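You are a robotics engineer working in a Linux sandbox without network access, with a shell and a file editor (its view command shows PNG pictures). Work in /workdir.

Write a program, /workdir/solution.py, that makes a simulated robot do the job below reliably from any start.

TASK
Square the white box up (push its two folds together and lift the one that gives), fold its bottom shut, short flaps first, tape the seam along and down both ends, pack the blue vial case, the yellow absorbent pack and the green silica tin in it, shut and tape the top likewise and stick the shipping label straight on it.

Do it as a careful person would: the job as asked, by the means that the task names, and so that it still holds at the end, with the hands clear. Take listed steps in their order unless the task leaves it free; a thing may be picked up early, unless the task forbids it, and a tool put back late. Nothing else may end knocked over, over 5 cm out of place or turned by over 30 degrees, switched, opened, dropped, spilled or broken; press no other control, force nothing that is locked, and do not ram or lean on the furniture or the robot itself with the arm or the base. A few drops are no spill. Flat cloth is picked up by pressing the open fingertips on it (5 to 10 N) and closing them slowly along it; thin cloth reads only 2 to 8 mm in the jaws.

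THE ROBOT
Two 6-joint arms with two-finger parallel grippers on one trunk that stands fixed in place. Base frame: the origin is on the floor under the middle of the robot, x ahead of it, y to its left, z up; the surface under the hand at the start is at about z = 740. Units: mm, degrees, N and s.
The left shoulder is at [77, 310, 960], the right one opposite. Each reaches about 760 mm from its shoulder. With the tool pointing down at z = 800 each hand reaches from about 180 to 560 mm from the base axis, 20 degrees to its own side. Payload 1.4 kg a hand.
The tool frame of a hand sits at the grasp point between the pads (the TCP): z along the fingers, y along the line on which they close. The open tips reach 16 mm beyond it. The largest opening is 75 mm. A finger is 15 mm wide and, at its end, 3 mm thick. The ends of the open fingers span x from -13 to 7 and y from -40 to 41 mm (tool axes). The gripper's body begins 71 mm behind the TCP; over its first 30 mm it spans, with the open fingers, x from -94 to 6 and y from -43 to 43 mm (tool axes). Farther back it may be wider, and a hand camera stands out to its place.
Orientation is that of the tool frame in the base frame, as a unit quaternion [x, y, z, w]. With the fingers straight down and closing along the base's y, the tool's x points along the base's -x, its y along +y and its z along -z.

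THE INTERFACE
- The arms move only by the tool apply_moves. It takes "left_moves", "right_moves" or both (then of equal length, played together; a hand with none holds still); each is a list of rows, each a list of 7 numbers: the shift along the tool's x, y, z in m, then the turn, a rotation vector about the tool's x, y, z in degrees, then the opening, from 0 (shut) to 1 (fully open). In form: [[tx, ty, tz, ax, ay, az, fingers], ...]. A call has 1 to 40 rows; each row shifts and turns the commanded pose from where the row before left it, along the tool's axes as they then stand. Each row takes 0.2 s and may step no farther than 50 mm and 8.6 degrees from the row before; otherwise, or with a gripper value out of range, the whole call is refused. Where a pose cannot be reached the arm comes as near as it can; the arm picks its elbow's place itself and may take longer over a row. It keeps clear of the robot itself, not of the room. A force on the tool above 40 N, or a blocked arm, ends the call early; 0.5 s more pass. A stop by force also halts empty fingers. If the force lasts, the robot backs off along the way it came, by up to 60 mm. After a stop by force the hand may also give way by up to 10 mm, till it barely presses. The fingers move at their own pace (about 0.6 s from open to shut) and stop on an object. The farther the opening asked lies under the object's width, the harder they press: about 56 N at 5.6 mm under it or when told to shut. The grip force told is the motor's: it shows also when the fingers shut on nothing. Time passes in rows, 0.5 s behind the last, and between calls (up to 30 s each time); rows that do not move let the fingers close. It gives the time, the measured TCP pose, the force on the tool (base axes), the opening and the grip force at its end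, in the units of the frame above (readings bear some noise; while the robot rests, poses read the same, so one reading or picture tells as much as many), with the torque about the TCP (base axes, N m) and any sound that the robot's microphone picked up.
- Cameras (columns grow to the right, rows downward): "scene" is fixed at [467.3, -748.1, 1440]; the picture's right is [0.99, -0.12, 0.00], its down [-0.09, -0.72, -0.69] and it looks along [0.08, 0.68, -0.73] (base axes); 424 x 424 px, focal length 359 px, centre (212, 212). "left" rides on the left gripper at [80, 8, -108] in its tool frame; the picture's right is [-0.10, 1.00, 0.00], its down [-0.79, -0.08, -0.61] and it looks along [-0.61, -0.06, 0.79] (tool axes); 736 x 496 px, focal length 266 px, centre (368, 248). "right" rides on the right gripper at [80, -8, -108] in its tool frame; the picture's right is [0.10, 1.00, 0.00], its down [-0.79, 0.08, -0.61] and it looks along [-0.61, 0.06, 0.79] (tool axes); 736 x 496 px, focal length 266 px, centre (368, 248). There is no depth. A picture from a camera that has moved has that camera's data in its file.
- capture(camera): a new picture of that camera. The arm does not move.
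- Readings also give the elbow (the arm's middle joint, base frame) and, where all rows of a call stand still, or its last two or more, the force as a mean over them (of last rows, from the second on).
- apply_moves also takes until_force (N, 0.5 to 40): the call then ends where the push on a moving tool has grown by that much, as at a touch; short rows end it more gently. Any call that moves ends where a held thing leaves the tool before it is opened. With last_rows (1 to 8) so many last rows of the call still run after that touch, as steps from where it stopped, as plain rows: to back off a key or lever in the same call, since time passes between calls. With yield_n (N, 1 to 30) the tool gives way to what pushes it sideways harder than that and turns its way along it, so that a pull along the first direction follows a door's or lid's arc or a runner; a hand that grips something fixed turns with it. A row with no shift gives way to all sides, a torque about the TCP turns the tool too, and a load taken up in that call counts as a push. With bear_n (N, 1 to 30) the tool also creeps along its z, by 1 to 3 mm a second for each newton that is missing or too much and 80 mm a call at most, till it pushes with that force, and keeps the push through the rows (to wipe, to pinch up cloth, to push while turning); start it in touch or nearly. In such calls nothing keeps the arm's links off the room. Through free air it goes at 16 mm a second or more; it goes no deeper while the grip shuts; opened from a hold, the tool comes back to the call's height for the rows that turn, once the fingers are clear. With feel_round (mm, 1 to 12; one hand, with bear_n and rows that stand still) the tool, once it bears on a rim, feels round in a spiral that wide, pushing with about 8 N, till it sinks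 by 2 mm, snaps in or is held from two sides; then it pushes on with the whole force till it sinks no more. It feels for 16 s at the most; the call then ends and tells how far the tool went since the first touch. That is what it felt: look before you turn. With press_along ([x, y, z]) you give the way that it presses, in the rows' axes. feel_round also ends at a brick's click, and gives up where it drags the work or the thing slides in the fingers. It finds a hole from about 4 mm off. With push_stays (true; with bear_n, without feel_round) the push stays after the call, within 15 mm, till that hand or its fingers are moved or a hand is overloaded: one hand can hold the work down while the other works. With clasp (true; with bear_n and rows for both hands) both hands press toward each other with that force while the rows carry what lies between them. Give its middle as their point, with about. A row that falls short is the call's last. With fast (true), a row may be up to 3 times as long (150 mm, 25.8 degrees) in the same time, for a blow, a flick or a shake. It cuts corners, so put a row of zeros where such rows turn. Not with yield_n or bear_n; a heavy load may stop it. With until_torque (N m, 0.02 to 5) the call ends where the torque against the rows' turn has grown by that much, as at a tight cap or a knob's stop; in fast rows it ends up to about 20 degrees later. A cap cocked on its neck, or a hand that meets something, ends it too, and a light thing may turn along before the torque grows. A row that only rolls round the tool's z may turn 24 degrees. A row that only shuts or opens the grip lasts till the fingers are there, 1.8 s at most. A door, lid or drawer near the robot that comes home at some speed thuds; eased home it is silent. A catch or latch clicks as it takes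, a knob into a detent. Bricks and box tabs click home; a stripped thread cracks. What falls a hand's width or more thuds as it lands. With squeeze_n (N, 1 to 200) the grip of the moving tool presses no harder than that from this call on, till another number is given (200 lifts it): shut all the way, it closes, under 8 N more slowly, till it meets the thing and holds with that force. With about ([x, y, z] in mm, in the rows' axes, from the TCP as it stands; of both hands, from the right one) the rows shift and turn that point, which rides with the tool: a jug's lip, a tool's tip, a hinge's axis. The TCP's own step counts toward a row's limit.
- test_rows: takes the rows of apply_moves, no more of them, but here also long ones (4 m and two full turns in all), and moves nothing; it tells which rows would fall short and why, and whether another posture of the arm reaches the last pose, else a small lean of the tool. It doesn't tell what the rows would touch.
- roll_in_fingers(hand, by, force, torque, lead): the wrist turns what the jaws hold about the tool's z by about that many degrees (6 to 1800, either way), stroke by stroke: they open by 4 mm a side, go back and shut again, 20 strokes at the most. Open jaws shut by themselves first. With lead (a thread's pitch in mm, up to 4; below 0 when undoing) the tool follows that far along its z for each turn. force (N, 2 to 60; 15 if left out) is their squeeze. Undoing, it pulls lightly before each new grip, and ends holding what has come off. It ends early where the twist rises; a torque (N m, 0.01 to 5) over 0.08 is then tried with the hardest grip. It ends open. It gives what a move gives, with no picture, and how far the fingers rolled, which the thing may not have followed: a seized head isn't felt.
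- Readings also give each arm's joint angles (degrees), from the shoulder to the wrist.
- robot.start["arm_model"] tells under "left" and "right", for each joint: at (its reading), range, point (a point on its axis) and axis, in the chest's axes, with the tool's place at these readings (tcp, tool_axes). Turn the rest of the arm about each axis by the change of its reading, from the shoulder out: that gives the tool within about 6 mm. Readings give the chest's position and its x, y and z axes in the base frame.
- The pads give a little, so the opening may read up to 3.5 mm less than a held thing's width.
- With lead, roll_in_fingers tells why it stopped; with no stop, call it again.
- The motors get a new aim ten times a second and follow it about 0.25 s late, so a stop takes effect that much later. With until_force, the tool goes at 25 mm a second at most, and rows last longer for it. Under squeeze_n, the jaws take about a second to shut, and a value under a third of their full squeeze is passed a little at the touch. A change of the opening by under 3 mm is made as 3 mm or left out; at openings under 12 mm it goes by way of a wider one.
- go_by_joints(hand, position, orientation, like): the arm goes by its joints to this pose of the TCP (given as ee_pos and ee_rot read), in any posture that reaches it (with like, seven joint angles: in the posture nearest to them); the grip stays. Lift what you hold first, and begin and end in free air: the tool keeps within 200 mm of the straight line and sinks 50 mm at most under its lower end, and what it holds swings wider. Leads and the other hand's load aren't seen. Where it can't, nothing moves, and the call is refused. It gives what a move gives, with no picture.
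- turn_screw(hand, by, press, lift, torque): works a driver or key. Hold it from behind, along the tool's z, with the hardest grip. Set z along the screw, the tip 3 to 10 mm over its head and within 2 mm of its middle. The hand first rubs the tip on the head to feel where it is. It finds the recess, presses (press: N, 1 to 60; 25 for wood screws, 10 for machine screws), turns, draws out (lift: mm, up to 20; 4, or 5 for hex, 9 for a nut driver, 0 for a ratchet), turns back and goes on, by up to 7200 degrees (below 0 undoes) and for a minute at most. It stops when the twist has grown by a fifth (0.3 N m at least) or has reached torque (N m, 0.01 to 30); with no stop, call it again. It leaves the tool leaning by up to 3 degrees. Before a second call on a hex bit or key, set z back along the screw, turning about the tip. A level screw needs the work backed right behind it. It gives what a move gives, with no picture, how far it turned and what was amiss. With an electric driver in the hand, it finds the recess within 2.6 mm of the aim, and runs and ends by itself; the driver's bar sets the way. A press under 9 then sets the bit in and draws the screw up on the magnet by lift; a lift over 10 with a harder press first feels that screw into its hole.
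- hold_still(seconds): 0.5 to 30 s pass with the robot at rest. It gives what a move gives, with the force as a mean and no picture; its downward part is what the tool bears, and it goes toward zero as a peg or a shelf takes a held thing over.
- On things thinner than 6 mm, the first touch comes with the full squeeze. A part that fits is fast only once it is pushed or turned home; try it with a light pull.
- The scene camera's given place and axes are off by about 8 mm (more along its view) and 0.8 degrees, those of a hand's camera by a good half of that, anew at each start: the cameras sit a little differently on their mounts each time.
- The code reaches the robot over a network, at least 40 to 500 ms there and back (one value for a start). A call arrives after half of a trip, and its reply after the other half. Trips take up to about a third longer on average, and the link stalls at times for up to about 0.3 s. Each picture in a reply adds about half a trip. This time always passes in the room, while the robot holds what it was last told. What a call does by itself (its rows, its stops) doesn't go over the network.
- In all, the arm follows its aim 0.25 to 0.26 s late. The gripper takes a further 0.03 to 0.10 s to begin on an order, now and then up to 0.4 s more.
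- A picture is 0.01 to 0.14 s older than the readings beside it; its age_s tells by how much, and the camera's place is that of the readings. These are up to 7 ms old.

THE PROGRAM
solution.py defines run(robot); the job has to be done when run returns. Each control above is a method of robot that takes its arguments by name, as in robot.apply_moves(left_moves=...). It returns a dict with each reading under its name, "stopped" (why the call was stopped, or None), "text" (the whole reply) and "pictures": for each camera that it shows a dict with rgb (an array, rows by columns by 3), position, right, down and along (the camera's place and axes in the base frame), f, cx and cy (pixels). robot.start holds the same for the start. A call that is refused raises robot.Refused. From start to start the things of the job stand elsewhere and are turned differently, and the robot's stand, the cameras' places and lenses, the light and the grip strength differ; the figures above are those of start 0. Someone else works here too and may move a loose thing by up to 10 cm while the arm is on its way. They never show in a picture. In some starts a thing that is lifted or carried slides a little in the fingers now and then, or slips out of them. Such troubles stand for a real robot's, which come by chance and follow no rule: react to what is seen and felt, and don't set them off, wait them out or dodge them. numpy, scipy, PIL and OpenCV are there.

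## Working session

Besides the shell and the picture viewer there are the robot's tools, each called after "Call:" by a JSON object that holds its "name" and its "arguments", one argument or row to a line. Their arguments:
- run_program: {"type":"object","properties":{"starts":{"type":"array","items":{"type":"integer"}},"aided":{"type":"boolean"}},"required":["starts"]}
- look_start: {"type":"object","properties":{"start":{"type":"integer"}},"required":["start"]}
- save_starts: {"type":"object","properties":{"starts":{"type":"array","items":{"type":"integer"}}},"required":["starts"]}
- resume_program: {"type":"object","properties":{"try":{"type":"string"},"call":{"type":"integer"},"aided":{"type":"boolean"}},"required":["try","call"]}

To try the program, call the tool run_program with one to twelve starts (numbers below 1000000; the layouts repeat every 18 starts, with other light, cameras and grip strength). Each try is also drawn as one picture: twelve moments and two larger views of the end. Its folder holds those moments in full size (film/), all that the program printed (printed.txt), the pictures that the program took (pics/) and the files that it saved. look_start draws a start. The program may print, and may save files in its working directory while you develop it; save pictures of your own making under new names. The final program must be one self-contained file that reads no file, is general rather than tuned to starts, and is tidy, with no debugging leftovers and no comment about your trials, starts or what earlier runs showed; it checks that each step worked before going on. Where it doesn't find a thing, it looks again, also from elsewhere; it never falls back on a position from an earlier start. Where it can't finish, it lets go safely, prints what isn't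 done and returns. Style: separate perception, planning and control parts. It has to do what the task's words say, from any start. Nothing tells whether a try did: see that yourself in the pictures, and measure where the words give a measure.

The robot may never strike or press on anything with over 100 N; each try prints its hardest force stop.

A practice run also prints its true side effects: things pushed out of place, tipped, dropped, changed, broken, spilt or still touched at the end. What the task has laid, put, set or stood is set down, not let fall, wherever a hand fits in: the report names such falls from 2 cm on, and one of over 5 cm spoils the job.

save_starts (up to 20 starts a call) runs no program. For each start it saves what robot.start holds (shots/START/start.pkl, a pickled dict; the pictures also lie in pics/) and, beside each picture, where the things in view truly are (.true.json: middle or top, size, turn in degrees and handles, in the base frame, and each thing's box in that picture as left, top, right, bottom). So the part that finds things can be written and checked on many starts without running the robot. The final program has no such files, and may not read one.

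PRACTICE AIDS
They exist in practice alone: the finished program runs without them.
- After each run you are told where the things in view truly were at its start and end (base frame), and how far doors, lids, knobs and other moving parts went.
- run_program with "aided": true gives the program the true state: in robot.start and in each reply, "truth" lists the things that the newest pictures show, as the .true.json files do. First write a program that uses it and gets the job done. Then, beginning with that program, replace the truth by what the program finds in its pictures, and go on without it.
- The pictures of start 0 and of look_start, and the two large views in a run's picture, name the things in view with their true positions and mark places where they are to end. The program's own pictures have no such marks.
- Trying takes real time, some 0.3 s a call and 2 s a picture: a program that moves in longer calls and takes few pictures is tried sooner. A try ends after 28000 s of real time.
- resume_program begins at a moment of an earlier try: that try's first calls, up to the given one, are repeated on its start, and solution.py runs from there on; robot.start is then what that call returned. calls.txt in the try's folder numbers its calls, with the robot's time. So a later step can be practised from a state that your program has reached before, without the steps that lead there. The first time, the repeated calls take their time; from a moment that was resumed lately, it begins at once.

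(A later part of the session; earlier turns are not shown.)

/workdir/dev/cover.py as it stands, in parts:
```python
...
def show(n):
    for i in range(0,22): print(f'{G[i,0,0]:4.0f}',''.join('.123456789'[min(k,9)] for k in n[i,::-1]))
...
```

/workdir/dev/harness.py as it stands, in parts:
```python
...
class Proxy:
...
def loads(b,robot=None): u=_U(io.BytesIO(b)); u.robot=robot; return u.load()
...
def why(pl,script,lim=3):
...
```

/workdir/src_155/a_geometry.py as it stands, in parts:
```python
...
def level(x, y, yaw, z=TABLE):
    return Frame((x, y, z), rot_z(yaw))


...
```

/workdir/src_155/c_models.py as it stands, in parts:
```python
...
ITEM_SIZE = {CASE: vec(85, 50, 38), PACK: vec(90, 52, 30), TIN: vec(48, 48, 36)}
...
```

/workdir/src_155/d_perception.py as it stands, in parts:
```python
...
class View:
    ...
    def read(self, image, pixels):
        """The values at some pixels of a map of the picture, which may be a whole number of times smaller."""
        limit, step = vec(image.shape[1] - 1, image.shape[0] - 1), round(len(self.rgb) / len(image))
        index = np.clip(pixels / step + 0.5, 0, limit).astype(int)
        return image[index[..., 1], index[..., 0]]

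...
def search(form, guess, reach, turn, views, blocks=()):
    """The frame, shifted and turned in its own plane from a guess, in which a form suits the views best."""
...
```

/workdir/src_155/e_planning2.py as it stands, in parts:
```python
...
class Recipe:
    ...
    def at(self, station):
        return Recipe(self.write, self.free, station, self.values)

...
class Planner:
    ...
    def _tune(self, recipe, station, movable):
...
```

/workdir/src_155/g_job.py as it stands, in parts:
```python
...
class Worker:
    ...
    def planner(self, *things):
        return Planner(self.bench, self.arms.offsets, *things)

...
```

View /workdir/runs/155_start139/film.png

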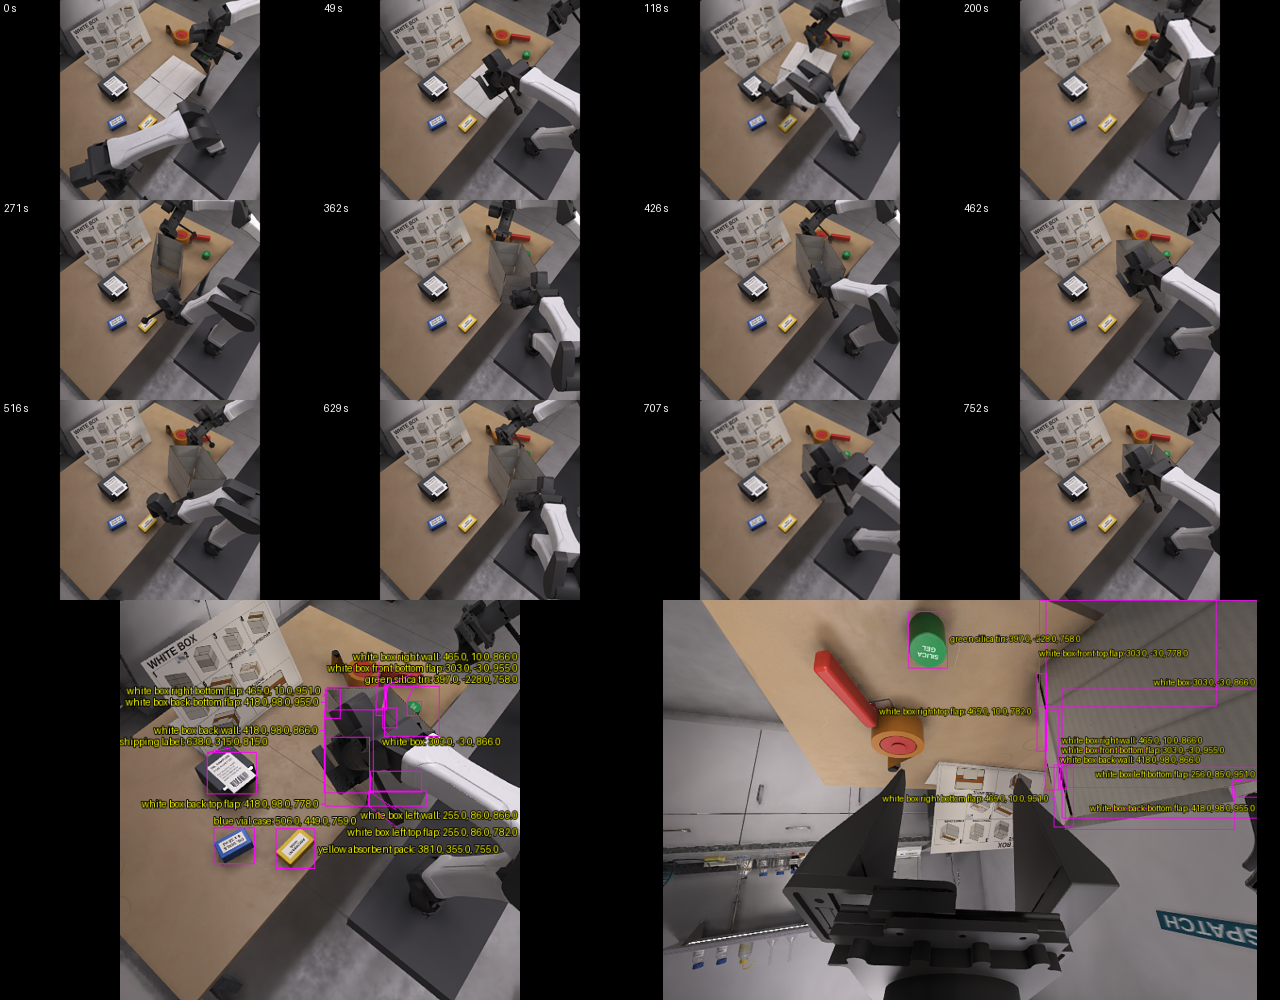

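```bash
cd /workdir; cat > dev/shiftstat.py <<'E'
import re,glob,sys
for f in sorted(glob.glob('runs/*_start*/log.txt')):
    run=f.split('/')[1]
    if int(run.split('_')[0])<int(sys.argv[1]): continue
    L=open(f).read().splitlines(); step=None; last=None; out=[]
    for i,l in enumerate(L):
        m=re.match(r'== (\d+) call',l)
        if m: step=int(m.group(1))
        m=re.match(r' (\w+) ->\((.*?)\)',l)
        if m and step in map(int,sys.argv[2].split(',')):
            # the two looks that follow
            seen=[]
            for k in L[i+1:]:
                if re.match(r' (\w+) ->',k) or (re.match(r' \w+ ',k) and not k.startswith(' shifting')): break
                b=re.search(r'\] box \((.*?)\) tip(\d+) lean(-?\d+)',k)
                if b: seen.append(f"{b.group(1)}/{b.group(3)}")
            if seen: out.append(f"[{step}]{m.group(1)[:9]} {seen[0]} ->{m.group(2)} = {seen[-1]}")
    if out: print(run[:3]+run[9:],' ; '.join(out)[:330])
E
python dev/shiftstat.py 120 3
```

```text
12249 [3]folding_s 399,-12,97/3 ->442,46,98 = 445,46,100/4 ; [3]folding_s 461,55,108/8 ->442,46,98 = 426,41,115/12 ; [3]folding_s 426,40,115/13 ->445,-8,91 = 410,-9,109/17 ; [3]folding_s 409,-7,109/20 ->449,0,93 = 430,4,129/21 ; [3]folding_s 428,5,129/23 ->433,36,97 = 435,37,96/14
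12654 [3]folding_s 430,-23,95/3 ->425,-3,87 = 427,-2,86/5
13074 [3]folding_s 413,-16,99/2 ->425,-4,87 = 430,2,87/-1
142110 [3]folding_s 412,-5,98/-1 ->434,-23,85 = 399,-9,112/-0 ; [3]folding_s 389,-13,115/2 ->426,-4,86 = 453,-32,109/2 ; [3]folding_s 447,-38,115/10 ->426,-4,86 = 435,13,86/8
149117 [3]folding_s 453,-25,103/2 ->425,-10,90 = 422,-10,89/4
149120 [3]folding_s 403,-10,95/2 ->431,14,89 = 440,10,87/4
149121 [3]folding_s 401,-4,102/4 ->451,-18,90 = 456,-19,88/6
152128 [3]folding_s 404,-3,96/4 ->425,-1,86 = 433,-2,84/4
152135 [3]folding_s 443,-24,98/1 ->425,-10,90 = 423,-7,89/-2
155139 [3]folding_s 395,-9,100/4 ->440,96,102 = 447,126,122/4 ; [3]folding_s 451,104,121/9 ->446,42,96 = 435,46,117/23 ; [3]folding_s 432,49,117/26 ->441,-39,88 = 433,-39,120/24 ; [3]folding_s 447,-40,129/25 ->435,62,99 = 350,47,147/25 ; [3]folding_s 348,49,147/25 ->431,22,94 = 555,-168,71/26 ; [3]folding_s 415,30,140/28 ->441,64,100 =
```

```bash
cd /workdir; cat src/e_planning2.py; sed -n '/^def laying_down/,/^def folding_long/p' src/e_planning3.py | head -120
```

```text
# --- scripts, and how they are fitted to the table ------------------------------------

# The aims of the hands, the model of the thing that they work on, whether the fingers may touch
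# it, the model of a thing that the first of the hands carries, and whether the pose is binding.
Pose = namedtuple("Pose", "aims worked touching carried binding")
Plan = namedtuple("Plan", "values place script worst in_the_way")
# An arm's shape: whole, in two parts, and as the robot takes it to be; its shortfalls toward
# its joints' limits and the table, and those toward the things that stand about.
Posture = namedtuple("Posture", "shape fingers rest as_told strain nearness")
# A shortfall is 0 where there is ample room and 10 where there is none left.
AMPLE, BEARABLE = 4.0, 7.5


class Script(dict):
    """Named runs of poses. A hand that has no aim in a pose stays where it is."""

    def add(self, name, worked=None, touching=True, carried=None, **aims):
        self.setdefault(name, []).append(Pose(aims, worked, touching, carried, True))

    def then(self, following):
        """Makes the place at which this script ends suit the one that is to follow."""
        self["then"] = [pose._replace(binding=False) for pose in following.poses[::2]]
        return self

    @property
    def poses(self):
        aims, poses = {}, []
        for pose in (pose for run in self.values() for pose in run):
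            aims = {**pose.aims, **{hand: aim for hand, aim in aims.items() if hand not in pose.aims}}
            poses.append(pose._replace(aims=aims))
        return poses

    @property
    def sweep(self):
        """Balls for all that moves."""
        groups = []
        for pose in self.poses:
            groups += [arm_shape(hand, joints_at(hand, aim.tool), aim.grip) for hand, aim in pose.aims.items()]
            groups += [bulk(model) for model in (pose.worked, pose.carried) if model]
        return balls(*groups)


class Recipe:
    """Writes a script for things from free values: ranges as (least, usual, most), choices as lists."""

    def __init__(self, write, free, station=None, values=()):
        self.write, self.free, self.station, self.values = write, free, station, dict(values)

    def __call__(self, *things, **values):
        usual = {name: free[0] if isinstance(free, list) else free[1] for name, free in self.free.items()}
        return self.write(*things, **{**usual, **self.values, **values})

    def given(self, **values):
        """The same recipe with these values settled."""
        free = {name: free for name, free in self.free.items() if name not in values}
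        return Recipe(self.write, free, self.station, {**self.values, **values})

    def like(self, values):
        """The same recipe with these values as its usual ones."""
        free = {name: (free[0], values[name], free[2]) if isinstance(free, tuple)
                else sorted(free, key=lambda choice: choice != values[name]) for name, free in self.free.items()}
        return Recipe(self.write, free, self.station, self.values)

    def at(self, station):
        return Recipe(self.write, self.free, station, self.values)

    def here(self):
        return self.at(None)


def recipe(station=None, **free):
    """A station holds the ranges of x, y and yaw within which the thing may be shifted first."""
    return lambda write: Recipe(write, free, station)


def bulk(model):
    return balls((model.edges[::2], 2.0), (model.skin[::3], 2.0))


def shortfall(room, wanted):
    return 10 * np.maximum(1 - np.asarray(room) / wanted, 0)


class Planner:
    """Tunes a recipe till its poses are within reach and clear of what stands about."""

    def __init__(self, bench, offsets, thing, *also_handled):
        self.bench, self.offsets, self.thing, self.also_handled = bench, offsets, thing, also_handled
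        handled = [one.name for one in (thing, *also_handled)]
        others = [other for other in bench.things.values() if other.name not in handled]
        groups = [bench.fixtures] + [other.model.blocks for other in others]
        self.names = np.array(["fixtures"] + [other.name for other in others])
        self.blocks = [b for group in groups for b in group]
        self.firsts = np.cumsum([0] + [len(group) for group in groups[:-1]])
        self.already = np.max([self._crowding(one.model) for one in (thing, *also_handled)], axis=0)
        self._postures = {}

    def plan(self, recipe, movable=(), content_with=AMPLE):
        """A plan for the thing where it stands if that will do, and round the movable items if that can be."""
        plan = self._plan_at(recipe, None, movable)
        if plan.worst > content_with and recipe.station:
            shifted = self._plan_at(recipe, recipe.station, movable)
            if shifted.worst < plan.worst - 2 * (plan.worst < BEARABLE):
                plan = shifted
        if plan.worst > BEARABLE:
            raise NoRoom(f"there is no room to work on the {self.thing.name}")
        return plan

    def _plan_at(self, recipe, station, movable):
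        plan = self._tune(recipe, station, movable)
        if plan.worst < BEARABLE and plan.in_the_way:
            around = self._tune(recipe.like(plan.values), station, ())
            if around.worst < AMPLE:
                return around
        return plan

    def _tune(self, recipe, station, movable):
        ranges = {name: free for name, free in recipe.free.items() if isinstance(free, tuple)}
        choices = {name: free for name, free in recipe.free.items() if isinstance(free, list)}
        choices = [dict(zip(choices, chosen)) for chosen in product(*choices.values())]
        low, usual, high = np.array([*ranges.values(), *(station or ())], float).reshape(-1, 3).T
        scale, fixed = (high - low) / 4, ~np.isin(self.names, list(movable))
        low, high = (low - usual) / scale, (high - usual) / scale

        def weigh(steps, chosen):
            numbers = usual + steps * scale
            values = {**dict(zip(ranges, numbers)), **chosen}
            place = level(*numbers[-3:]) if station else None
            script = recipe(self.thing.at(place or self.thing.place), *self.also_handled, **values)
            own, others = self.shortfalls(script)
            misfit = np.concatenate([own.ravel(), others[:, fixed].ravel()])
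            in_the_way = self.names[~fixed & (others.max(0) > AMPLE)].tolist()
            return np.concatenate([misfit, 0.7 * steps]), Plan(values, place, script, misfit.max(), in_the_way)

        def best(starts, count):
            return sorted(starts, key=lambda start: np.linalg.norm(weigh(*start)[0]))[:count]

        def starts():
            yield from best([(0 * usual, chosen) for chosen in choices], 2)
            yield from best([(0.8 * RANDOM.uniform(low, high), choices[k % len(choices)])
                             for k in range(5 * len(usual))], 8)

        plans = []
        for steps, chosen in starts():
            if len(usual):
                steps = descend(lambda steps: weigh(steps, chosen)[0], steps, low, high)
            plans.append(weigh(steps, chosen)[1])
            good_enough = min(AMPLE + 0.8 * (len(plans) - 1), BEARABLE - 0.5)
            if min(plan.worst for plan in plans) < good_enough or recipe.station and not station:
                break
        return min(plans, key=lambda plan: plan.worst)

    def _nearness(self, shape, wanted):
        return shortfall(np.minimum.reduceat(gaps(shape, self.blocks), self.firsts), wanted)

    def _crowding(self, model):
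        """How far a thing comes too near to each part of the others and, last, to the table's edge."""
        inset = self.bench.inset(model.edges[model.edges[:, 2] < TABLE + 14]).min(initial=99)
        return np.append(shortfall(gaps(bulk(model), self.blocks), 22), shortfall(inset + 35, 35))

    def _posture(self, hand, aim):
        key = hand, aim.grip, aim.tool.p.tobytes(), aim.tool.R.tobytes(), aim.push.tobytes()
        if key not in self._postures:
            if len(self._postures) > 1000:
                self._postures.clear()
            q, told = joints_at(hand, aim.tool), told_joints(hand, aim, self.offsets[hand])
            shape = arm_shape(hand, q, aim.grip)
            fingers, rest = (Balls(*(part[(shape.radii == 0) == kind] for part in shape)) for kind in (True, False))
            margin = min(joint_margin(q), joint_margin(told) + 1)
            self._postures[key] = Posture(
                shape, fingers, rest, guarded(hand, told, arm_shape(hand, told, aim.grip)),
                shortfall((margin, gaps(rest, [self.bench.table])[0]), (12, 14)), self._nearness(shape, 20))
        return self._postures[key]

    def shortfalls(self, script):
        """For each pose: those of the hands at their work, and those toward each other thing."""
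        own, others = [], []
        for pose in script.poses:
            mine, near = np.zeros(11), np.zeros((4, len(self.names)))
            arms = [self._posture(hand, aim) for hand, aim in pose.aims.items()]
            for k, arm in enumerate(arms):
                mine[4 * k:4 * k + 2], near[k] = arm.strain, arm.nearness
                if pose.worked:
                    mine[4 * k + 2] = shortfall(gaps(arm.rest, pose.worked.blocks).min(), 10)
                    mine[4 * k + 3] = shortfall(gaps(arm.fingers, pose.worked.blocks).min() + 11 * pose.touching, 8)
            if len(arms) == 2:
                room = gap_between(arms[0].as_told, arms[1].as_told)
                mine[8] = shortfall(min(room, gap_between(arms[0].shape, arms[1].shape)) if room < 70 else room, 30)
            if pose.carried:
                near[2] = self._nearness(bulk(pose.carried), 16)
                if len(arms) == 2:
                    mine[9] = shortfall(gaps(arms[1].shape, pose.carried.blocks).min(), 14)
                elif pose.worked and not pose.touching:
                    mine[9] = shortfall(gaps(bulk(pose.carried), pose.worked.blocks).min(), 25)
            if pose.worked:
                crowding = np.maximum(self._crowding(pose.worked) - self.already, 0)
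                near[3], mine[10] = np.maximum.reduceat(crowding[:-1], self.firsts), crowding[-1]
            own.append(mine if pose.binding else AMPLE * mine / (mine + 8))
            others.append(near if pose.binding else AMPLE * near / (near + 8))
        return np.array(own), np.vstack(others)

    def free_spot(self, hand, sweep):
        """A place for the thing within easy reach, well away from all else and from a sweep."""
        spots = GRID[::3, ::3].reshape(-1, 3)
        reach = np.linalg.norm((spots - arm_base(hand))[:, :2], axis=1)
        handy = (reach > 260) & (reach < 500) & (self.bench.inset(spots) > 45) & (spots[:, 1] < self.bench.left - 130)
        spots, reach = spots[handy], reach[handy]
        low = sweep.centres[:, 2] - sweep.radii < TABLE + 60
        swept = (cdist(spots[:, :2], sweep.centres[low, :2]) - sweep.radii[low]).min(1, initial=999)
        beside = np.array([gaps(balls((spot + UP * 25, 0)), self.blocks).min() for spot in spots])
        worth = (np.minimum(swept, 110) + np.minimum(beside, 100) + 0.25 * np.minimum(SIDE[hand] * spots[:, 1], 450)
                 + 0.7 * np.minimum(self.bench.inset(spots), 90) - 0.6 * np.maximum(reach - 410, 0)
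                 - 0.05 * np.linalg.norm(spots - self.thing.place.p, axis=1))
        size = self.thing.size[0] / 2
        worth[(swept < size + 20) | (beside < size + 20)] = -np.inf
        if np.isinf(worth.max(initial=-np.inf)):
            raise Trouble(f"there is no free place for the {self.thing.name}")
        return spots[worth.argmax()]


def descend(misfit, values, low, high):
    """The values between bounds, sought from the ones given, that make the sum of squared misfits small."""
    now = misfit(values)
    for _ in range(10):
        if np.abs(now).max() < 1.5:
            break
        slopes = np.column_stack([misfit(values + step * 0.05) - now for step in np.eye(len(values))]) / 0.05
        pull = -slopes.T @ now
        slopes[:, ((values <= low) & (pull < 0)) | ((values >= high) & (pull > 0))] = 0
        trials = [np.clip(values - np.linalg.solve(slopes.T @ slopes + damping * np.eye(len(values)), slopes.T @ now),
                          low, high) for damping in (0.3, 5, 60, 800)]
        after, best = min(((misfit(trial), trial) for trial in trials), key=lambda pair: pair[0] @ pair[0])
        gain = now @ now - after @ after
        if gain > 0:
            values, now = best, after
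        if gain < 1 + 0.03 * now @ now:
            break
    return values
def laying_down(carton, x, y, yaw, cant, roll, up):
    """The open fingertips clasp the end walls and turn the open end from below toward the robot."""
    fin = vec(0, -cos(roll), -sin(roll))

    def clasp(box, gap, force=0):
        return both(lambda side: touch(box.frame, (side * (END_WALL + gap), -up, 0),
                                       axes(-side * X * cos(cant) - fin * sin(cant), -fin), -side * X, force, 1.0))

    script, lying = Script(), replace(carton, place=level(x, y, yaw), tip=90.0)
    script.add("ready", carton.solid, **clasp(carton, 25))
    for force in (0, 15):
        script.add("take", carton.solid, **clasp(carton, 0, force))
    for share in np.linspace(0, 1, 7):
        box = replace(carton, place=carton.place.toward(lying.place, share).raised(14), tip=180 - 90 * share)
        script.add("turn", box.solid, **clasp(box, 0, 15))
    for gap, force in ((0, 15), (0, 0), (25, 0)):
        script.add("leave", lying.solid, **clasp(lying, gap, force))
    script.result = lying
    return script.then(standing_up(lying, x=420, y=y))


def grasp_of(point, tilt, flipped=False, turn=0.0):
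    """The tool in a thing's frame, pointing down and along its x."""
    return Frame(ZERO, rot_z(turn)) @ Frame(point, axes((sin(tilt), 0, -cos(tilt)), X if flipped else -X))


# The gun can be worked only with this grasp, which is out of reach unless it lies near and at an angle.
WORKING_GRASP = grasp_of((-85.5, HANDLE[1], 21), 15, flipped=True)


def carrying_grasp(tilt, flipped=False):
    return grasp_of((-99.5, HANDLE[1], 21), tilt, flipped)


def add_taking(script, thing, hand, grasp, lift, beside=None):
    """The run called rising is only checked: the thing must not come up under another, such as the label."""
    tool, opening, beside = thing.place @ grasp, thing.holding.opening, beside and padded(beside, 6)
    rise = min(lift, 55)
    script.add("ready", beside, False, **{hand: Aim(tool.backed(75), opening), OTHER[hand]: REST[OTHER[hand]]})
    script.add("near", beside, False, **{hand: Aim(tool.backed(45), opening)})
    script.add("take", beside, False, **{hand: Aim(tool, opening)})
    script.add("take", thing.model, **{hand: Aim(tool, opening)})
    script.add("rising", thing.at(thing.place.raised(rise)).model, **{hand: Aim(tool.raised(rise), opening)})
    script.add("lift", beside, False, **{hand: Aim(tool.raised(lift), 0.0)})
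    script.grasp = grasp


def moving(thing, hand, grasp, goal, lift, beside=None):
    script = Script()
    add_taking(script, thing, hand, grasp, lift, beside)
    for place in way(thing.place.raised(lift), goal.raised(lift), count=8):
        script.add("carry", beside, False, thing.at(place).model, **{hand: Aim(place @ grasp, 0.0)})
    for back in (0, 75):
        script.add("leave", beside, False, **{hand: Aim((goal @ grasp).backed(back), thing.holding.opening)})
    script.result = thing.at(goal)
    return script


def item_grasp(item, tilt, ahead, flipped, end, spin):
    if item.name == TIN:
        return grasp_of((0, 0, item.size[2] - 12), tilt, flipped, spin - item.place.yaw if item.is_round else end)
    return grasp_of((ahead, 0, item.size[2] - 10), tilt, flipped, end)


@recipe(tilt=(0, 16, 49), spin=(-100, 0, 100), turn=(-90, 0, 90), lift=(12, 20, 120),
        end=[0, 180], flipped=[False, True])
def setting_aside(item, hand, spot, tilt, spin, turn, lift, end, flipped):
    """An oblong item is best laid pointing ahead, as it is then easy to grip for packing.

    The hand tilts less toward the heels of its fingers, which would otherwise graze the table.
    """
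    grasp = item_grasp(item, tilt if flipped else 0.75 * tilt, 0, flipped, end, spin)
    yaw = item.place.yaw if item.is_round else 180 * round(item.place.yaw / 180)
    return moving(item, hand, grasp, level(*spot[:2], yaw + turn), lift)


@recipe(toward=(-70, 0, 70), tilt=(10, 25, 38), roll=(-100, 0, 100), heading=(-70, 0, 70), distance=(60, 100, 130))
def drawing_in(item, hand, toward, tilt, roll, heading, distance):
    """A fingertip on top of an item that cannot be gripped where it lies slides it toward the arm."""
    x, y, _ = item.place.p - arm_base(hand)
    script, outward = Script(), bearing(y, x)
    R, drag = leaning(outward + toward, tilt, outward + toward + roll), rot_z(outward + heading) @ -X

    def add(name, share, height, force=0, pull=0, **other):
        script.result = item.at(item.place.shifted(drag * distance * share))
        aim = touch(Frame(), script.result.place.p - 8 * drag + UP * (item.size[2] + height), R, -UP, force)
        script.add(name, script.result.model, **{hand: aim._replace(push=aim.push + drag * pull)}, **other)

    add("ready", 0, 45, **{OTHER[hand]: REST[OTHER[hand]]})
    for share, height, force, pull in ((0, 0, 0, 0), (0, 0, 6, 0), (0.3, 0, 6, 3), (0.65, 0, 6, 3), (1, 0, 6, 3),
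                                       (1, 0, 0, 0), (1, 45, 0, 0)):
        add("draw", share, height, force, pull)
    return script


@recipe(toward=(-50, 0, 50), tilt=(10, 30, 70), heading=(-60, 0, 60), distance=(50, 120, 160))
def hauling_gun(gun, toward, tilt, heading, distance):
    """The fingertips pinch the boss on the hub of a gun whose handle is out of reach, and slide it toward the arm."""
    x, y, _ = gun.place.p - arm_base("right")
    script, outward = Script(), bearing(y, x)
    R, drag = leaning(outward + toward, tilt, outward + toward), rot_z(outward + heading) @ -X

    def add(name, share, height, force, grip, **other):
        script.result = gun.at(gun.place.shifted(drag * distance * share))
        aim = touch(Frame(), script.result.place @ HUB + UP * height, R, -UP, force, 0.7)
        script.add(name, script.result.model, right=aim._replace(grip=grip), **other)

    add("ready", 0, 45, 0, 0.7, left=REST["left"])
    for force in (0, 4):
        add("take", 0, 0, force, 0.7)
    for share in (0, 0.3, 0.65, 1):
        add("haul", share, 0, -2, 0.0)
    for height in (0, 0, 0, 45):
        add("leave", 1, height, 0, 0.7)
    return script


@recipe(x=(400, 520, 640), y=(-560, -420, -250), yaw=(30, 62, 100), lift=(15, 25, 60), tilt=(-30, 20, 55),
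        flipped=[False, True])
def parking_gun(gun, x, y, yaw, lift, tilt, flipped):
```

```bash
cd /workdir; cat > dev/shiftstat2.py <<'E'
import re,glob,sys,collections
import numpy as np
R=collections.defaultdict(list)
for f in sorted(glob.glob('runs/*_start*/log.txt')):
    run=f.split('/')[1]
    if int(run.split('_')[0])<int(sys.argv[1]): continue
    L=open(f).read().splitlines(); step=None
    for i,l in enumerate(L):
        m=re.match(r'== (\d+) call',l)
        if m: step=int(m.group(1))
        m=re.match(r' (\w+) ->\((.*?)\)',l)
        if m:
            seen=[]
            for k in L[i+1:]:
                if re.match(r' (\w+) ->',k) or (re.match(r' \w+ ',k) and not k.startswith(' shifting')) or k.startswith('A try'): break
                b=re.search(r'\] box \((.*?)\) tip(\d+) lean(-?\d+)',k)
                if b: seen.append((np.array(eval(b.group(1))),int(b.group(2)),int(b.group(3))))
            if len(seen)>1:
                g=np.array(eval(m.group(2))); e=seen[-1][0]-g
                R[step,m.group(1),seen[0][1]].append((np.hypot(*e[:2]),e[2],seen[-1][2]-seen[0][2],run,seen[0][0],g))
for k,v in sorted(R.items()):
    d=np.array([x[:3] for x in v])
    print(k,len(v),'dist med %.0f max %.0f'%(np.median(d[:,0]),d[:,0].max()),'yaw med %.0f min %.0f max %.0f'%(np.median(d[:,1]),d[:,1].min(),d[:,1].max()),'dlean %.0f..%.0f'%(d[:,2].min(),d[:,2].max()))
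    for x in v:
        if (abs(x[1])>10 or x[0]>30) and k[0]!=3: print('     ',x[3],x[4],x[5],round(x[0]),x[1])
E
python dev/shiftstat2.py 126; sed -n '/^def bending_short/,/^def laying_down/p' src/e_planning3.py | head -5; grep -n "def folding_short" -B4 -A42 src/e_planning3.py
```

```text
(2, 'standing_up', 90) 73 dist med 8 max 24 yaw med 0 min -2 max 3 dlean -10..2
(3, 'folding_short', 0) 20 dist med 16 max 227 yaw med 2 min -59 max 61 dlean -3..14
(4, 'taping', 0) 88 dist med 6 max 40 yaw med 1 min -9 max 9 dlean -5..3
      126_start58 [390  -6  94] [ 491 -173  138] 40 3
(5, 'laying_down', 180) 77 dist med 8 max 13 yaw med -2 min -5 max 5 dlean 0..0
(5, 'standing_up', 90) 69 dist med 8 max 12 yaw med 0 min -2 max 2 dlean 0..0
(6, 'packing', 0) 7 dist med 5 max 9 yaw med -1 min -3 max 4 dlean 0..0
(7, 'packing', 0) 80 dist med 10 max 65 yaw med -1 min -7 max 4 dlean 0..0
      149_start106 [403 -14  90] [447 150 125] 65 0
      152_start129 [430 -13  88] [474 150 125] 59 -1
      155_start145 [436 -29  89] [480 150 125] 38 4
      155_start148 [410 -47  86] [437 117 125] 42 -2
(8, 'packing', 0) 45 dist med 4 max 14 yaw med -3 min -6 max 3 dlean 0..0
(9, 'bending', 0) 5 dist med 3 max 22 yaw med 1 min -8 max 4 dlean 0..0
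(9, 'folding_short', 0) 24 dist med 5 max 42 yaw med -1 min -6 max 4 dlean 0..0
      152_start132 [381   9 112] [425 -10  90] 42 2
(10, 'taping', 0) 83 dist med 11 max 22 yaw med -3 min -7 max 2 dlean 0..0
(11, 'returning_gun', 0) 11 dist med 9 max 14 yaw med -2 min -4 max -1 dlean 0..0
(12, 'labelling', 0) 3 dist med 9 max 10 yaw med -2 min -3 max -1 dlean 0..0
243-    return touch(hinge, (TOWARD[flap] * along, out, radius), hinge.R.T @ carton.frame.R @ R, -Y, force)
244-
245-
246-@recipe(station=FOLDING_STATION, forward=(2, 8, 16), near=(-25, -8, 20))
247:def folding_short(carton, forward, near):
248-    """Each short flap, already bent, is pushed deep into the box, so that it springs back to about level."""
249-    def add(name, hands, angle, tilt=32, **how):
250-        script.add(name, carton.without(*SHORT_FLAPS), **{hand: on_flap(
251-            carton, HANDS.index(hand), axes((-SIDE[hand] * tan(tilt), -tan(forward), -1), SIDE[hand] * X),
252-            near, angle, **how) for hand in hands})
253-
254-    script = Script()
255-    add("ready", HANDS, 0, out=28, radius=105)
256-    add("fold", HANDS, 0, out=15)
257-    for angle, force in ((20, 0), (45, 3), (70, 4), (100, 4), (130, 4)):
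258-        add("fold", HANDS, angle, force=force)
259-    for hand, (angle, tilt) in product(HANDS, ((145, 20), (160, 8), (170, 7), (160, 8), (145, 20), (130, 35))):
260-        add("fold", [hand], angle, tilt, force=2)
261-    for angle, radius in ((100, 57), (60, 57), (30, 110)):
262-        add("leave", HANDS, angle, radius=radius)
263-    script.result = carton.expected(85, *SHORT_FLAPS)
264-    return script
265-
266-
267-@recipe(right_along=(-40, -15, 40), right_slant=(-0.1, 0.3, 0.9), right_tilt=(15, 30, 50),
268-        left_along=(-10, 15, 50), left_slant=(0, 0.15, 0.6), left_tilt=(35, 52, 68))
269-def folding_long(carton, right_along, right_slant, right_tilt, left_along, left_slant, left_tilt):
270-    """Both long flaps, already bent, are pushed level. The fingertips leave outward, so as not to clasp them."""
271-    right, left = (right_slant, -sin(right_tilt), -cos(right_tilt)), (-sin(left_tilt), left_slant, -cos(left_tilt))
272-
273-    def add(name, angle, **how):
274-        script.add(name, carton.folded(max(angle, 35), *LONG_FLAPS).without(*SHORT_FLAPS),
275-                   right=on_flap(carton, 2, axes(right, Y), right_along, angle, **how),
276-                   left=on_flap(carton, 3, axes(left, Y), left_along, angle, **how))
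277-
278-    script = Script()
279-    add("ready", 15, out=20, radius=105)
280-    for angle, force in ((15, 0), (35, 0), (55, 3), (75, 4), (90, 6), (97, 7)):
281-        add("fold", angle, force=force)
282-    for angle, force, radius in ((88, 3, 50), (65, 0, 46), (40, 0, 46), (15, 0, 55)):
283-        add("leave", angle, force=force, radius=radius)
284-    add("leave", 15, out=20, radius=105)
285-    script.result = carton.expected(46, *LONG_FLAPS)
286-    return script
287-
288-
289-@recipe(station=TAPING_STATION, hold_along=(50, 68, 85), hold_tilt=(22, 32, 38), brace_along=(-30, 45, 62),
```

```bash
cd /workdir; grep -E "^(10[0-9]|11[0-9]|12[0-9]|13[0-5]) " runs/155_start139/moves.txt | cut -c1-250; grep -h -A1 "^== 3 call" -B1 runs/1[3-5]*/log.txt | grep "tip0" | sed 's/.*box //' | cut -d' ' -f1,3 | tr '\n' ' '
```

```text
105 prepare 1r | l at [364 135 882] off [-0.4 0.3 -0.8] 0d ask [0 0 0] push [0 1 1] F [2 0 1] w 0.0 | r at [415 -155 882] off [0.7 -0.4 -1.3] 0d ask [0 0 0] push [-1 -1 2] F [2 0 -1] w 0.0
106 shift 6r | l at [376 103 879] off [-2.7 0.3 -0.1] 0d ask [0 0 0] push [2 -3 -4] F [-2 1 0] w 0.0 | r at [415 -121 879] off [-0.2 0.9 1.4] 1d ask [0 0 0] push [2 2 -2] F [-1 -1 2] w 0.0
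107 shift 23r | l at [415 212 879] off [0.6 -13.6 8.7] 5d ask [2 -8 0] push [-2 1 1] F [-2 -1 0] w 0.0 | r at [468 -10 879] off [-8.2 14. 9.8] 5d ask [-2 8 0] push [1 2 -2] F [-2 -2 0] w 0.0
108 shift 9r | l at [410 235 889] off [-0.4 0.2 -2.5] 1d ask [0 0 0] push [-3 3 5] F [0 -1 -2] w 0.0 | r at [469 -42 889] off [0.8 1.2 -0.2] 0d ask [0 0 0] push [-1 -2 2] F [2 0 -2] w 0.0
112 lookouts 11r | l at [319 222 984] off [-1.5 0.1 1.3] 0d ask [0 0 0] push [3 -1 -5] F [0 1 2] w 75.0 | r at [319 -222 984] off [0.5 1.9 0.1] 1d ask [0 0 0] push [-1 0 2] F [1 0 0] w 75.0
116 prepare 13r | l at [377 258 864] off [0.2 0.5 -1.5] 0d ask [0 0 0] push [0 1 1] F [-1 -1 0] w 0.0 | r at [541 13 871] off [-0.1 0.5 0.8] 0d ask [0 0 0] push [0 0 0] F [-6 -3 0] w 0.0
122 prepare 26r | l at [402 248 879] off [-1.7 -0.2 -1.2] 1d ask [0 0 0] push [6 -3 -4] F [2 0 1] w 0.0 | r at [548 -7 886] off [-0.8 0.3 1.4] 1d ask [0 0 0] push [1 1 -1] F [-4 -2 0] w 0.0
128 prepare 2r | l at [400 249 879] off [-0.1 -1. -1.1] 0d ask [0 0 0] push [-9 5 7] F [2 0 -1] w 0.0 | r at [550 -4 886] off [0.6 0.2 2.3] 1d ask [0 0 0] push [0 0 -2] F [2 0 1] w 0.0
129 shift 6r | l at [413 216 876] off [-1.5 0.3 -0.9] 0d ask [0 0 0] push [7 -4 -4] F [-2 0 0] w 0.0 | r at [533 22 876] off [0. -0.2 -1.1] 0d ask [0 0 0] push [1 0 1] F [5 2 0] w 0.0
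130 shift 23r | l at [463 153 876] off [-4.1 -9.7 8.7] 4d ask [1 -8 0] push [1 -3 -2] F [-3 1 1] w 0.0 | r at [477 -74 876] off [-6.1 20.2 9.7] 6d ask [-1 8 0] push [0 -1 1] F [3 1 0] w 0.0
131 shift 9r | l at [455 186 886] off [0.6 0.7 0. ] 0d ask [0 0 0] push [0 -1 0] F [2 0 -2] w 0.0 | r at [486 -96 886] off [1.8 0.2 1.5] 1d ask [0 0 0] push [0 1 -1] F [-5 -1 0] w 0.0
135 prepare 24r | l at [379 180 887] off [0.3 -0.1 -0.7] 1d ask [0 0 0] push [0 1 0] F [2 0 -2] w 0.0 | r at [510 -80 885] off [0.5 -2.4 -2.4] 1d ask [0 0 0] push [1 1 0] F [2 0 0] w 0.0
(402,-22,95) lean-0 (389,-7,85) lean1 (399,-12,91) lean1 (399,4,88) lean-0 (425,-2,91) lean2 (441,-0,91) lean0 (410,-17,99) lean0 (437,-0,91) lean0 (387,-19,89) lean-0 (393,-6,94) lean1 (389,-7,89) lean1 (396,-25,95) lean1 (384,-7,92) lean0 (443,-22,97) lean-0 (425,-4,91) lean1 (387,-15,88) lean-0 (398,2,94) lean0 (396,-14,95) lean1 (404,5,88) lean1 (393,-11,90) lean1 (388,-10,84) lean-2 (411,-5,97) lean1 (386,-22,95) lean0 (385,-16,91) lean1 (390,-6,86) lean1 (417,-15,87) lean1 (395,7,81) lean2 (404,-19,95) lean1 (406,-13,94) lean1 (388,-1,95) lean4 (399,-28,95) lean3 (395,-18,95) lean-0 (393,-11,90) lean1 (441,-24,97) lean-3 (444,-1,91) lean1 (391,-16,89) lean-1 (397,-6,92) lean0 (395,-5,98) lean0 (436,2,90) lean-1 (392,6,86) lean1 (438,4,90) lean-0 (399,-2,91) lean1 (439,3,91) lean1 (397,-2,91) lean-2 (395,-12,94) lean1 (393,-7,87) lean1 (388,-19,95) lean-1 (380,-4,92) lean2 (440,-24,98) lean1 (394,-16,91) lean2 (399,-6,93) lean1 (397,-8,100) lean3 (396,-17,91) lean-0 (406,4,88) lean-0 (417,4,91) lean0 (443,-2,90) lean-0 (388,1,90) lean1 (436,1,91) lean1 (386,-16,89) lean-2 
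```

```bash
cd /workdir; cat dev/lib.py; sed -n 1,80p dev/harness.py; sed -n 200,244p src/e_planning3.py
```

```text
import pickle,glob,time,sys
for f in sorted(glob.glob('/workdir/src/[a-y]_*.py')): exec(compile(open(f).read(),f,'exec'))
exec(open('/workdir/dev/harness.py').read())
np.set_printoptions(precision=1,suppress=True,linewidth=200)
def given(p): return Frame(p['position'],np.column_stack([p['right'],p['down'],p['along']]))
def mkview(p,white=np.ones(3)):
    c=p['cam']; robot=balls(*(arm_shape(h,p['q'][h],p['w'][h]/75) for h in HANDS))
    return View(c,p,given(p) if c=='scene' else tool_at(c,p['q'][c])@camera_mount(c),robot,white,110)
def truth_of(log):
    T={}
    for p in log:
        t=p['truth'] or []; t=t['things'] if isinstance(t,dict) else t
        for x in t: T[x['name']]=x
    return T
def true_frames(T):
    o={}
    for n,k,d in ((CASE,CASE,0),(PACK,PACK,0),(TIN,TIN,0),(GUN,'red tape gun',0),(FEEDER,'label feeder',90)):
        if k in T: o[n]=level(*T[k]['centre'][:2],T[k]['yaw']+d)
    if GUN in o: o[GUN]=o[GUN]@Frame((37.5,8.5,0))
    if 'white box' in T: o[FLAT]=level(*T['white box']['centre'][:2],T['white box']['yaw']+90)@Frame((0,-75,0))
    if 'box leaflet' in T: o[LEAFLET]=level(*T['box leaflet']['centre'][:2],T['box leaflet']['yaw']+90)@Frame((-96.5,0,0))
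    return o
def overlay(view,model,blocks=(),scale=1):
    im=cv2.resize(view.rgb[:,:,::-1],None,fx=scale,fy=scale,interpolation=cv2.INTER_CUBIC); m=cv2.resize(view.free,im.shape[1::-1])==0; im[m]=(im[m]*0.7+[60,0,0]).astype(np.uint8)
    s=view.shows(model.edges,[*model.blocks,*blocks]); u=(view.project(model.edges[s])[0]+.5)*scale-.5
    for x in u: cv2.circle(im,tuple((x*16).astype(int).tolist()),20,(255,0,255),-1,cv2.LINE_AA,4)
    return im
def montage(ims,cols,w=None,name='a'):
    if w: ims=[cv2.resize(i,(w,int(i.shape[0]*w/i.shape[1])),interpolation=cv2.INTER_AREA) for i in ims]
    H=max(i.shape[0] for i in ims); W=max(i.shape[1] for i in ims); ims=[cv2.copyMakeBorder(i,0,H-i.shape[0],0,W-i.shape[1],0) for i in ims]; ims+=[ims[0]*0]*(-len(ims)%cols)
    cv2.imwrite(f'/workdir/v/{name}.png',np.vstack([np.hstack(ims[i:i+cols]) for i in range(0,len(ims),cols)]))
def diff(a,b,period=360): return np.r_[(a.p-b.p)[:2],wrap(a.yaw-b.yaw,period)]

def look_of(r,n):
    o=loads(open(glob.glob(f'/workdir/runs/{r}*/look{int(n):03d}.pkl')[0],'rb').read()); vs=[]
    for name,p,cam,free,white in o['views']:
        v=View(name,{**p,'rgb':cv2.imdecode(p['rgb'],1)},cam,None,white,110); v.free=cv2.imdecode(free,0); vs.append(v)
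    b=Bench(); b.near,b.right,b.left=o['bench']; b.things.update(o['things']); o['views'],o['bench']=vs,b; return o


# ---- development harness ----
import pickle,sys,types,time,base64,io,traceback,zlib
np.set_printoptions(precision=1,suppress=True,linewidth=200)
class Proxy:
    def __init__(s,robot,n=0): s.robot=robot; s.n=n; s.start=robot.start; s.Refused=robot.Refused; s.truth={}; s.clock=0
    def __getattr__(s,name):
        f=getattr(s.robot,name)
        def call(**k):
            s.n+=1; o=f(**k); t=o.get('truth') or []; t=t['things'] if isinstance(t,dict) else t
            s.clock=o.get('clock',s.clock)
            if name=='capture':
                for x in t: s.truth[x['name']]=dict(x,n=s.n)
            if o.get('heard') or o.get('stopped'): print(f'  [{s.n}] heard',o.get('heard'),'stopped',o.get('stopped'))
            odd=[l for l in o.get('text','').split('\n') if l and not l.startswith(("stops so far",'left_','right_','clock','chest','truth','heard','left joints','right joints','stopped'))] if name!='capture' else []
            if odd: print(f'  [{s.n}] TEXT',' '.join(odd)[:300])
            return o
        return call
def _new(c): return object.__new__(c)
class _P(pickle.Pickler):
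    def persistent_id(s,o):
        if isinstance(o,Proxy): return 'robot'
        if isinstance(o,(type,types.FunctionType)) and globals().get(o.__name__) is o and o.__module__==__name__: return o.__name__
    def reducer_override(s,o):
        if isinstance(o,Thing): return type(o),tuple(getattr(o,f) for f in o.__dataclass_fields__)
        if isinstance(o,(Load,Aim,Block,Balls)): return type(o),tuple(o)
        if isinstance(o,Frame): return Frame,(o.p,o.R)
        if isinstance(o,(Job,Eyes,Bench)): return _new,(type(o),),o.__dict__
        if isinstance(o,Arms): return _new,(Arms,),{**o.__dict__,'reply':{k:v for k,v in o.reply.items() if k not in('pictures','truth')}}
        return NotImplemented
class _U(pickle.Unpickler):
    robot=None
    def persistent_load(s,i): return s.robot if i=='robot' else thing_at if i=='Thing' else (lambda *a:Load(*a[:2])) if i=='Load' else globals()[i]
def dumps(o): b=io.BytesIO(); _P(b).dump(o); return b.getvalue()
def loads(b,robot=None): u=_U(io.BytesIO(b)); u.robot=robot; return u.load()
def wrap(angle,period=360): return (angle+period/2)%period-period/2
def f3(p): return f'({p.p[0]:.0f},{p.p[1]:.0f},{p.yaw:.0f})'
def show(t): return f3(t.place)+' SIDE'*getattr(t,'on_side',0)+(f' tip{t.tip:.0f} lean{t.lean:.0f} {np.round(t.flaps).astype(int).tolist()}'.replace(', ',',') if t.name==BOX else '')
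def true_of(name,T,n):
    T={k:v for k,v in T.items() if v['n']>n-4}; V=np.array
    if name in (BOX,FLAT):
        if 'white box' not in T: return ''
        if name==FLAT: return f3(level(*T['white box']['centre'][:2],T['white box']['yaw']+90)@Frame((0,-75,0)))
        W={k:T['white box %s wall'%k] for k in ('right','back','left') if 'white box %s wall'%k in T}; F=V(T['white box']['centre'],float)
        if not W: return 'no wall'
        z=-unit(next(iter(W.values()))['axis'])
        if 'back' in W: e=unit(V(W['back']['pivot'],float)-W['back']['centre']); c=(F+W['back']['centre'])/2
        elif 'right' in W: e=unit(V(W['right']['pivot'])-F); c=F+W['right']['centre']-W['right']['pivot']
        else: h=V(W['left']['pivot'],float)-W['left']['centre']; c=F+h; e=unit(F+2*h-W['left']['pivot'])
        fl=' '.join(f"{k.split()[2][0]}{k.split()[3][0]}{v.get('now',0):.0f}" for k,v in T.items() if k.endswith('flap') and abs(v.get('now',0))>3)
        return f"({c[0]:.0f},{c[1]:.0f},{bearing(e[1],e[0])%180:.0f}) z{c[2]:.0f} tip{np.degrees(np.arccos(z[2])):.0f} wall{next(iter(W.values())).get('now',0):.0f} {fl}"
    k={GUN:'red tape gun',LEAFLET:'box leaflet'}.get(name,name)
    if k not in T: return ''
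    f=level(*T[k]['centre'][:2],T[k]['yaw']+90*(name==FEEDER))
    return f3(f@Frame((37.5,8.5,0)) if name==GUN else f)+f" z{T[k]['centre'][2]:.0f}"
COL='marg1 tab1 body1 fing1 marg2 tab2 body2 fing2 arms held edge'.split()
def why(pl,script,lim=3):
    own,oth=pl.shortfalls(script); names=[n for n,r in script.items() for _ in r]; o=[]
    for j in range(own.shape[1]):
        i=own[:,j].argmax()
        if own[i,j]>lim: o.append(f'{COL[j]}@{names[i]}{i}={own[i,j]:.0f}')
    for j in range(oth.shape[1]):
        i=oth[:,j].argmax()
        if oth[i,j]>lim and pl.names[j] not in ITEM_SIZE: o.append(f'{pl.names[j][-6:]}/{i%4}@{names[i//4]}{i//4}={oth[i,j]:.0f}')
    return ' '.join(o)
WHY_SHIFT=False; R_=None; LOOKS={}
def instrument():
    find,plan,look=Bench.find,Planner.plan,Eyes.look
    def find2(s,name,views,others=()):
        t=time.process_time(); was=s.things.get(name); ok=find(s,name,views,others)
        if R_.n>45 or not ok: print(f'  [{R_.n}] {name[-6:]}',show(s.things[name]) if ok else 'NOT FOUND, guess '+(show(was) if was else ''),'T',true_of(name,R_.truth,R_.n),f'{time.process_time()-t:.0f}s')
        return ok
    def plan2(s,rec,*mv):
        t=time.process_time(); w=rec.write
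        while hasattr(w,'func'): w=w.func
        try: p=plan(s,rec,*mv)
        except Trouble:
            p=s._tune(rec,rec.station,ITEM_SIZE); print(' FAIL',w.__name__,f3(p.place or s.thing.place),why(s,p.script)); raise
        if p.place and WHY_SHIFT: h=s._tune(rec,None,ITEM_SIZE); print('   here',f3(s.thing.place),why(s,h.script))

FOLDING_STATION = ((380, 425, 470), (-170, -10, 130), (62, 90, 118))
TAPING_STATION = ((460, 497, 535), (-215, -178, -140), (130, 138, 146))
TAPE_END = 54.0
# A flap that has been folded by some angle springs back to about this share of it.
KEPT = 0.42
# The way along each flap's hinge to the robot, for a short flap, or to the left, for a long one.
TOWARD = (-1, 1, 1, -1)


def bending(carton, hand, flap, angle, along, pitch, deep, flipped, outward=0.0):
    """A hand pinches a flap and turns it about its hinge. Pushed instead, the light box would slide or shear."""
    toward = TOWARD[flap]
    pointing = vec(-toward * sin(pitch), 0, -cos(pitch))
    grasp = Frame((toward * along, 0, FLAP - deep), axes(pointing, (1 - 2 * flipped) * toward * np.cross(pointing, Y)))
    script, start, end = Script(), carton.flaps[flap], KEPT * angle

    def add(name, angle, grip, back=0, **other):
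        box = carton.folded(angle, flap)
        script.add(name, box.model if back else box.without(flap), False,
                   **{hand: Aim((box.hinge(flap, angle) @ grasp).backed(back), grip)}, **other)

    add("ready", start, 0.6, 70, **{OTHER[hand]: resting(OTHER[hand], outward)})
    add("take", start, 0.6)
    for step in (*np.linspace(start, angle, 5), (angle + end) / 2, end):
        add("bend", step, 0.0)
    add("bend", end, 0.5)
    add("leave", end, 0.5, 70)
    script.result = carton.expected(end, flap)
    return script


bending_short = recipe(FOLDING_STATION, angle=(36, 42, 50), along=(-45, -10, 25), pitch=(22, 40, 55), deep=(16, 20, 26),
                       flipped=[False])(bending)
bending_long = recipe(angle=(72, 82, 84), along=(78, 88, 92), pitch=(30, 55, 75), deep=(16, 20, 28),
                      outward=(0, 25, 50), flipped=[False, True])(bending)
splaying = recipe(FOLDING_STATION, angle=[-18], along=(0, 60, 92), pitch=(0, 30, 70), deep=(16, 20, 28),
                  outward=(0, 25, 50), flipped=[False, True])(bending)


def on_flap(carton, flap, R, along, angle, force=0, out=HALF_CARD, radius=57):
    """A fingertip on the outside of a flap, with the tool's axes given in those of the box."""
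    hinge = replace(carton, lean=0.0).hinge(flap, angle)
    return touch(hinge, (TOWARD[flap] * along, out, radius), hinge.R.T @ carton.frame.R @ R, -Y, force)
```

```bash
cd /workdir; cat > dev/t2.py <<'E'
exec(open('dev/lib.py').read())
runs=sys.argv[1:]
for r in runs:
    d=glob.glob(f'runs/{r}')[0]
    n,job=loads(open(d+'/cp_3.pkl','rb').read(),Proxy.__new__(Proxy))
    b=job.box; pl=job.planner(b)
    h=pl._tune(folding_short,None,ITEM_SIZE)
    print(r,show(b),'offs',job.arms.offsets['left'],job.arms.offsets['right']); print('   here %.1f'%h.worst,why(pl,h.script),{k:round(v) for k,v in h.values.items()})
    for pos in ((425,-10,90),(400,-10,90)):
        pl=job.planner(b.at(level(*pos))); h=pl._tune(folding_short,None,ITEM_SIZE); print('   ',pos,'%.1f'%h.worst,why(pl,h.script))
E
python dev/t2.py 155_start139 152_start128 152_start135 149_start117 149_start120 149_start121 142_start110 130_start74 155_start137 155_start138
```

```text
155_start139 (397,-8,100) tip0 lean3 [0,0,0,0] offs [ 2.1  0.  -0.1  2.8  2.2  2.6] [-0.1 -0.1 -0.   0.3 -2.9  3.9]
   here 6.9 arms@fold8=7 {'forward': 11, 'near': -25}
    (425, -10, 90) 4.7 arms@fold8=5
    (400, -10, 90) 5.3 arms@fold8=5
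152_start128 (399,-2,91) tip0 lean1 [0,0,0,0] offs [-0.6 -0.1 -0.9 -0.8  1.5 -3.9] [-1.5 -0.2  0.1  1.5 -0.  -2. ]
   here 2.9  {'forward': 4, 'near': -25}
    (425, -10, 90) 2.6 
    (400, -10, 90) 2.8 
152_start135 (440,-24,98) tip0 lean1 [0,0,0,0] offs [-0.2 -0.  -1.1 -1.9  1.5 -1.9] [-0.8 -0.2 -0.5 -0.8  0.3 -4.7]
   here 4.1 arms@fold8=4 {'forward': 13, 'near': -24}
    (425, -10, 90) 0.2 
    (400, -10, 90) 1.1 
149_start117 (441,-24,97) tip0 lean-3 [0,0,0,0] offs [-0.2 -0.  -1.1 -2.   1.5 -1.3] [-0.9 -0.2 -0.4 -0.8  0.3 -4.4]
   here 3.7 arms@fold8=4 {'forward': 12, 'near': -25}
    (425, -10, 90) 0.4 
    (400, -10, 90) 1.2 
149_start120 (397,-6,92) tip0 lean0 [0,0,0,0] offs [ 1.4 -0.   0.1  4.   2.5 -2. ] [0.6 0.1 0.4 1.7 0.9 1.4]
   here 4.7 arms@fold8=5 {'forward': 3, 'near': -25}
    (425, -10, 90) 4.0 arms@fold8=4
    (400, -10, 90) 4.3 arms@fold8=4
149_start121 (395,-5,98) tip0 lean0 [0,0,0,0] offs [ 2.   0.1 -0.2  2.8  2.3  2.4] [-0.3 -0.2  0.1  0.2 -2.9  3.3]
   here 6.6 arms@fold8=7 {'forward': 7, 'near': -14}
    (425, -10, 90) 5.0 arms@fold8=5
    (400, -10, 90) 5.6 arms@fold8=6
142_start110 (411,-5,97) tip0 lean1 [0,0,0,0] offs [-0.5 -0.1 -0.7 -0.8  1.5 -3.9] [-1.5 -0.2  0.   1.6  0.  -1.6]
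   here 5.8 arms@fold8=6 {'forward': 8, 'near': -25}
    (425, -10, 90) 2.5 
    (400, -10, 90) 2.8 
130_start74 (410,-17,99) tip0 lean0 [0,0,0,0] offs [-0.7  0.  -0.7 -1.1  1.6 -4. ] [-1.5 -0.2 -0.   1.7  0.1 -1.4]
   here 6.8 arms@fold8=7 {'forward': 11, 'near': -25}
    (425, -10, 90) 2.1 
    (400, -10, 90) 2.3 
155_start137 (394,-16,91) tip0 lean2 [0,0,0,0] offs [ 1.8  0.  -0.2  2.7  1.   3.1] [ 1.4 -0.3 -0.5 -1.3 -0.8 -4.3]
   here 1.4  {'forward': 4, 'near': -20}
    (425, -10, 90) 1.5 
    (400, -10, 90) 1.4 
155_start138 (399,-6,93) tip0 lean1 [0,0,0,0] offs [ 1.5  0.2 -0.2  4.1  2.4 -1.8] [0.6 0.  0.1 2.1 0.9 1.4]
   here 4.5 arms@fold8=5 {'forward': 5, 'near': -25}
    (425, -10, 90) 3.6 arms@fold8=4
    (400, -10, 90) 3.9 arms@fold8=4
```

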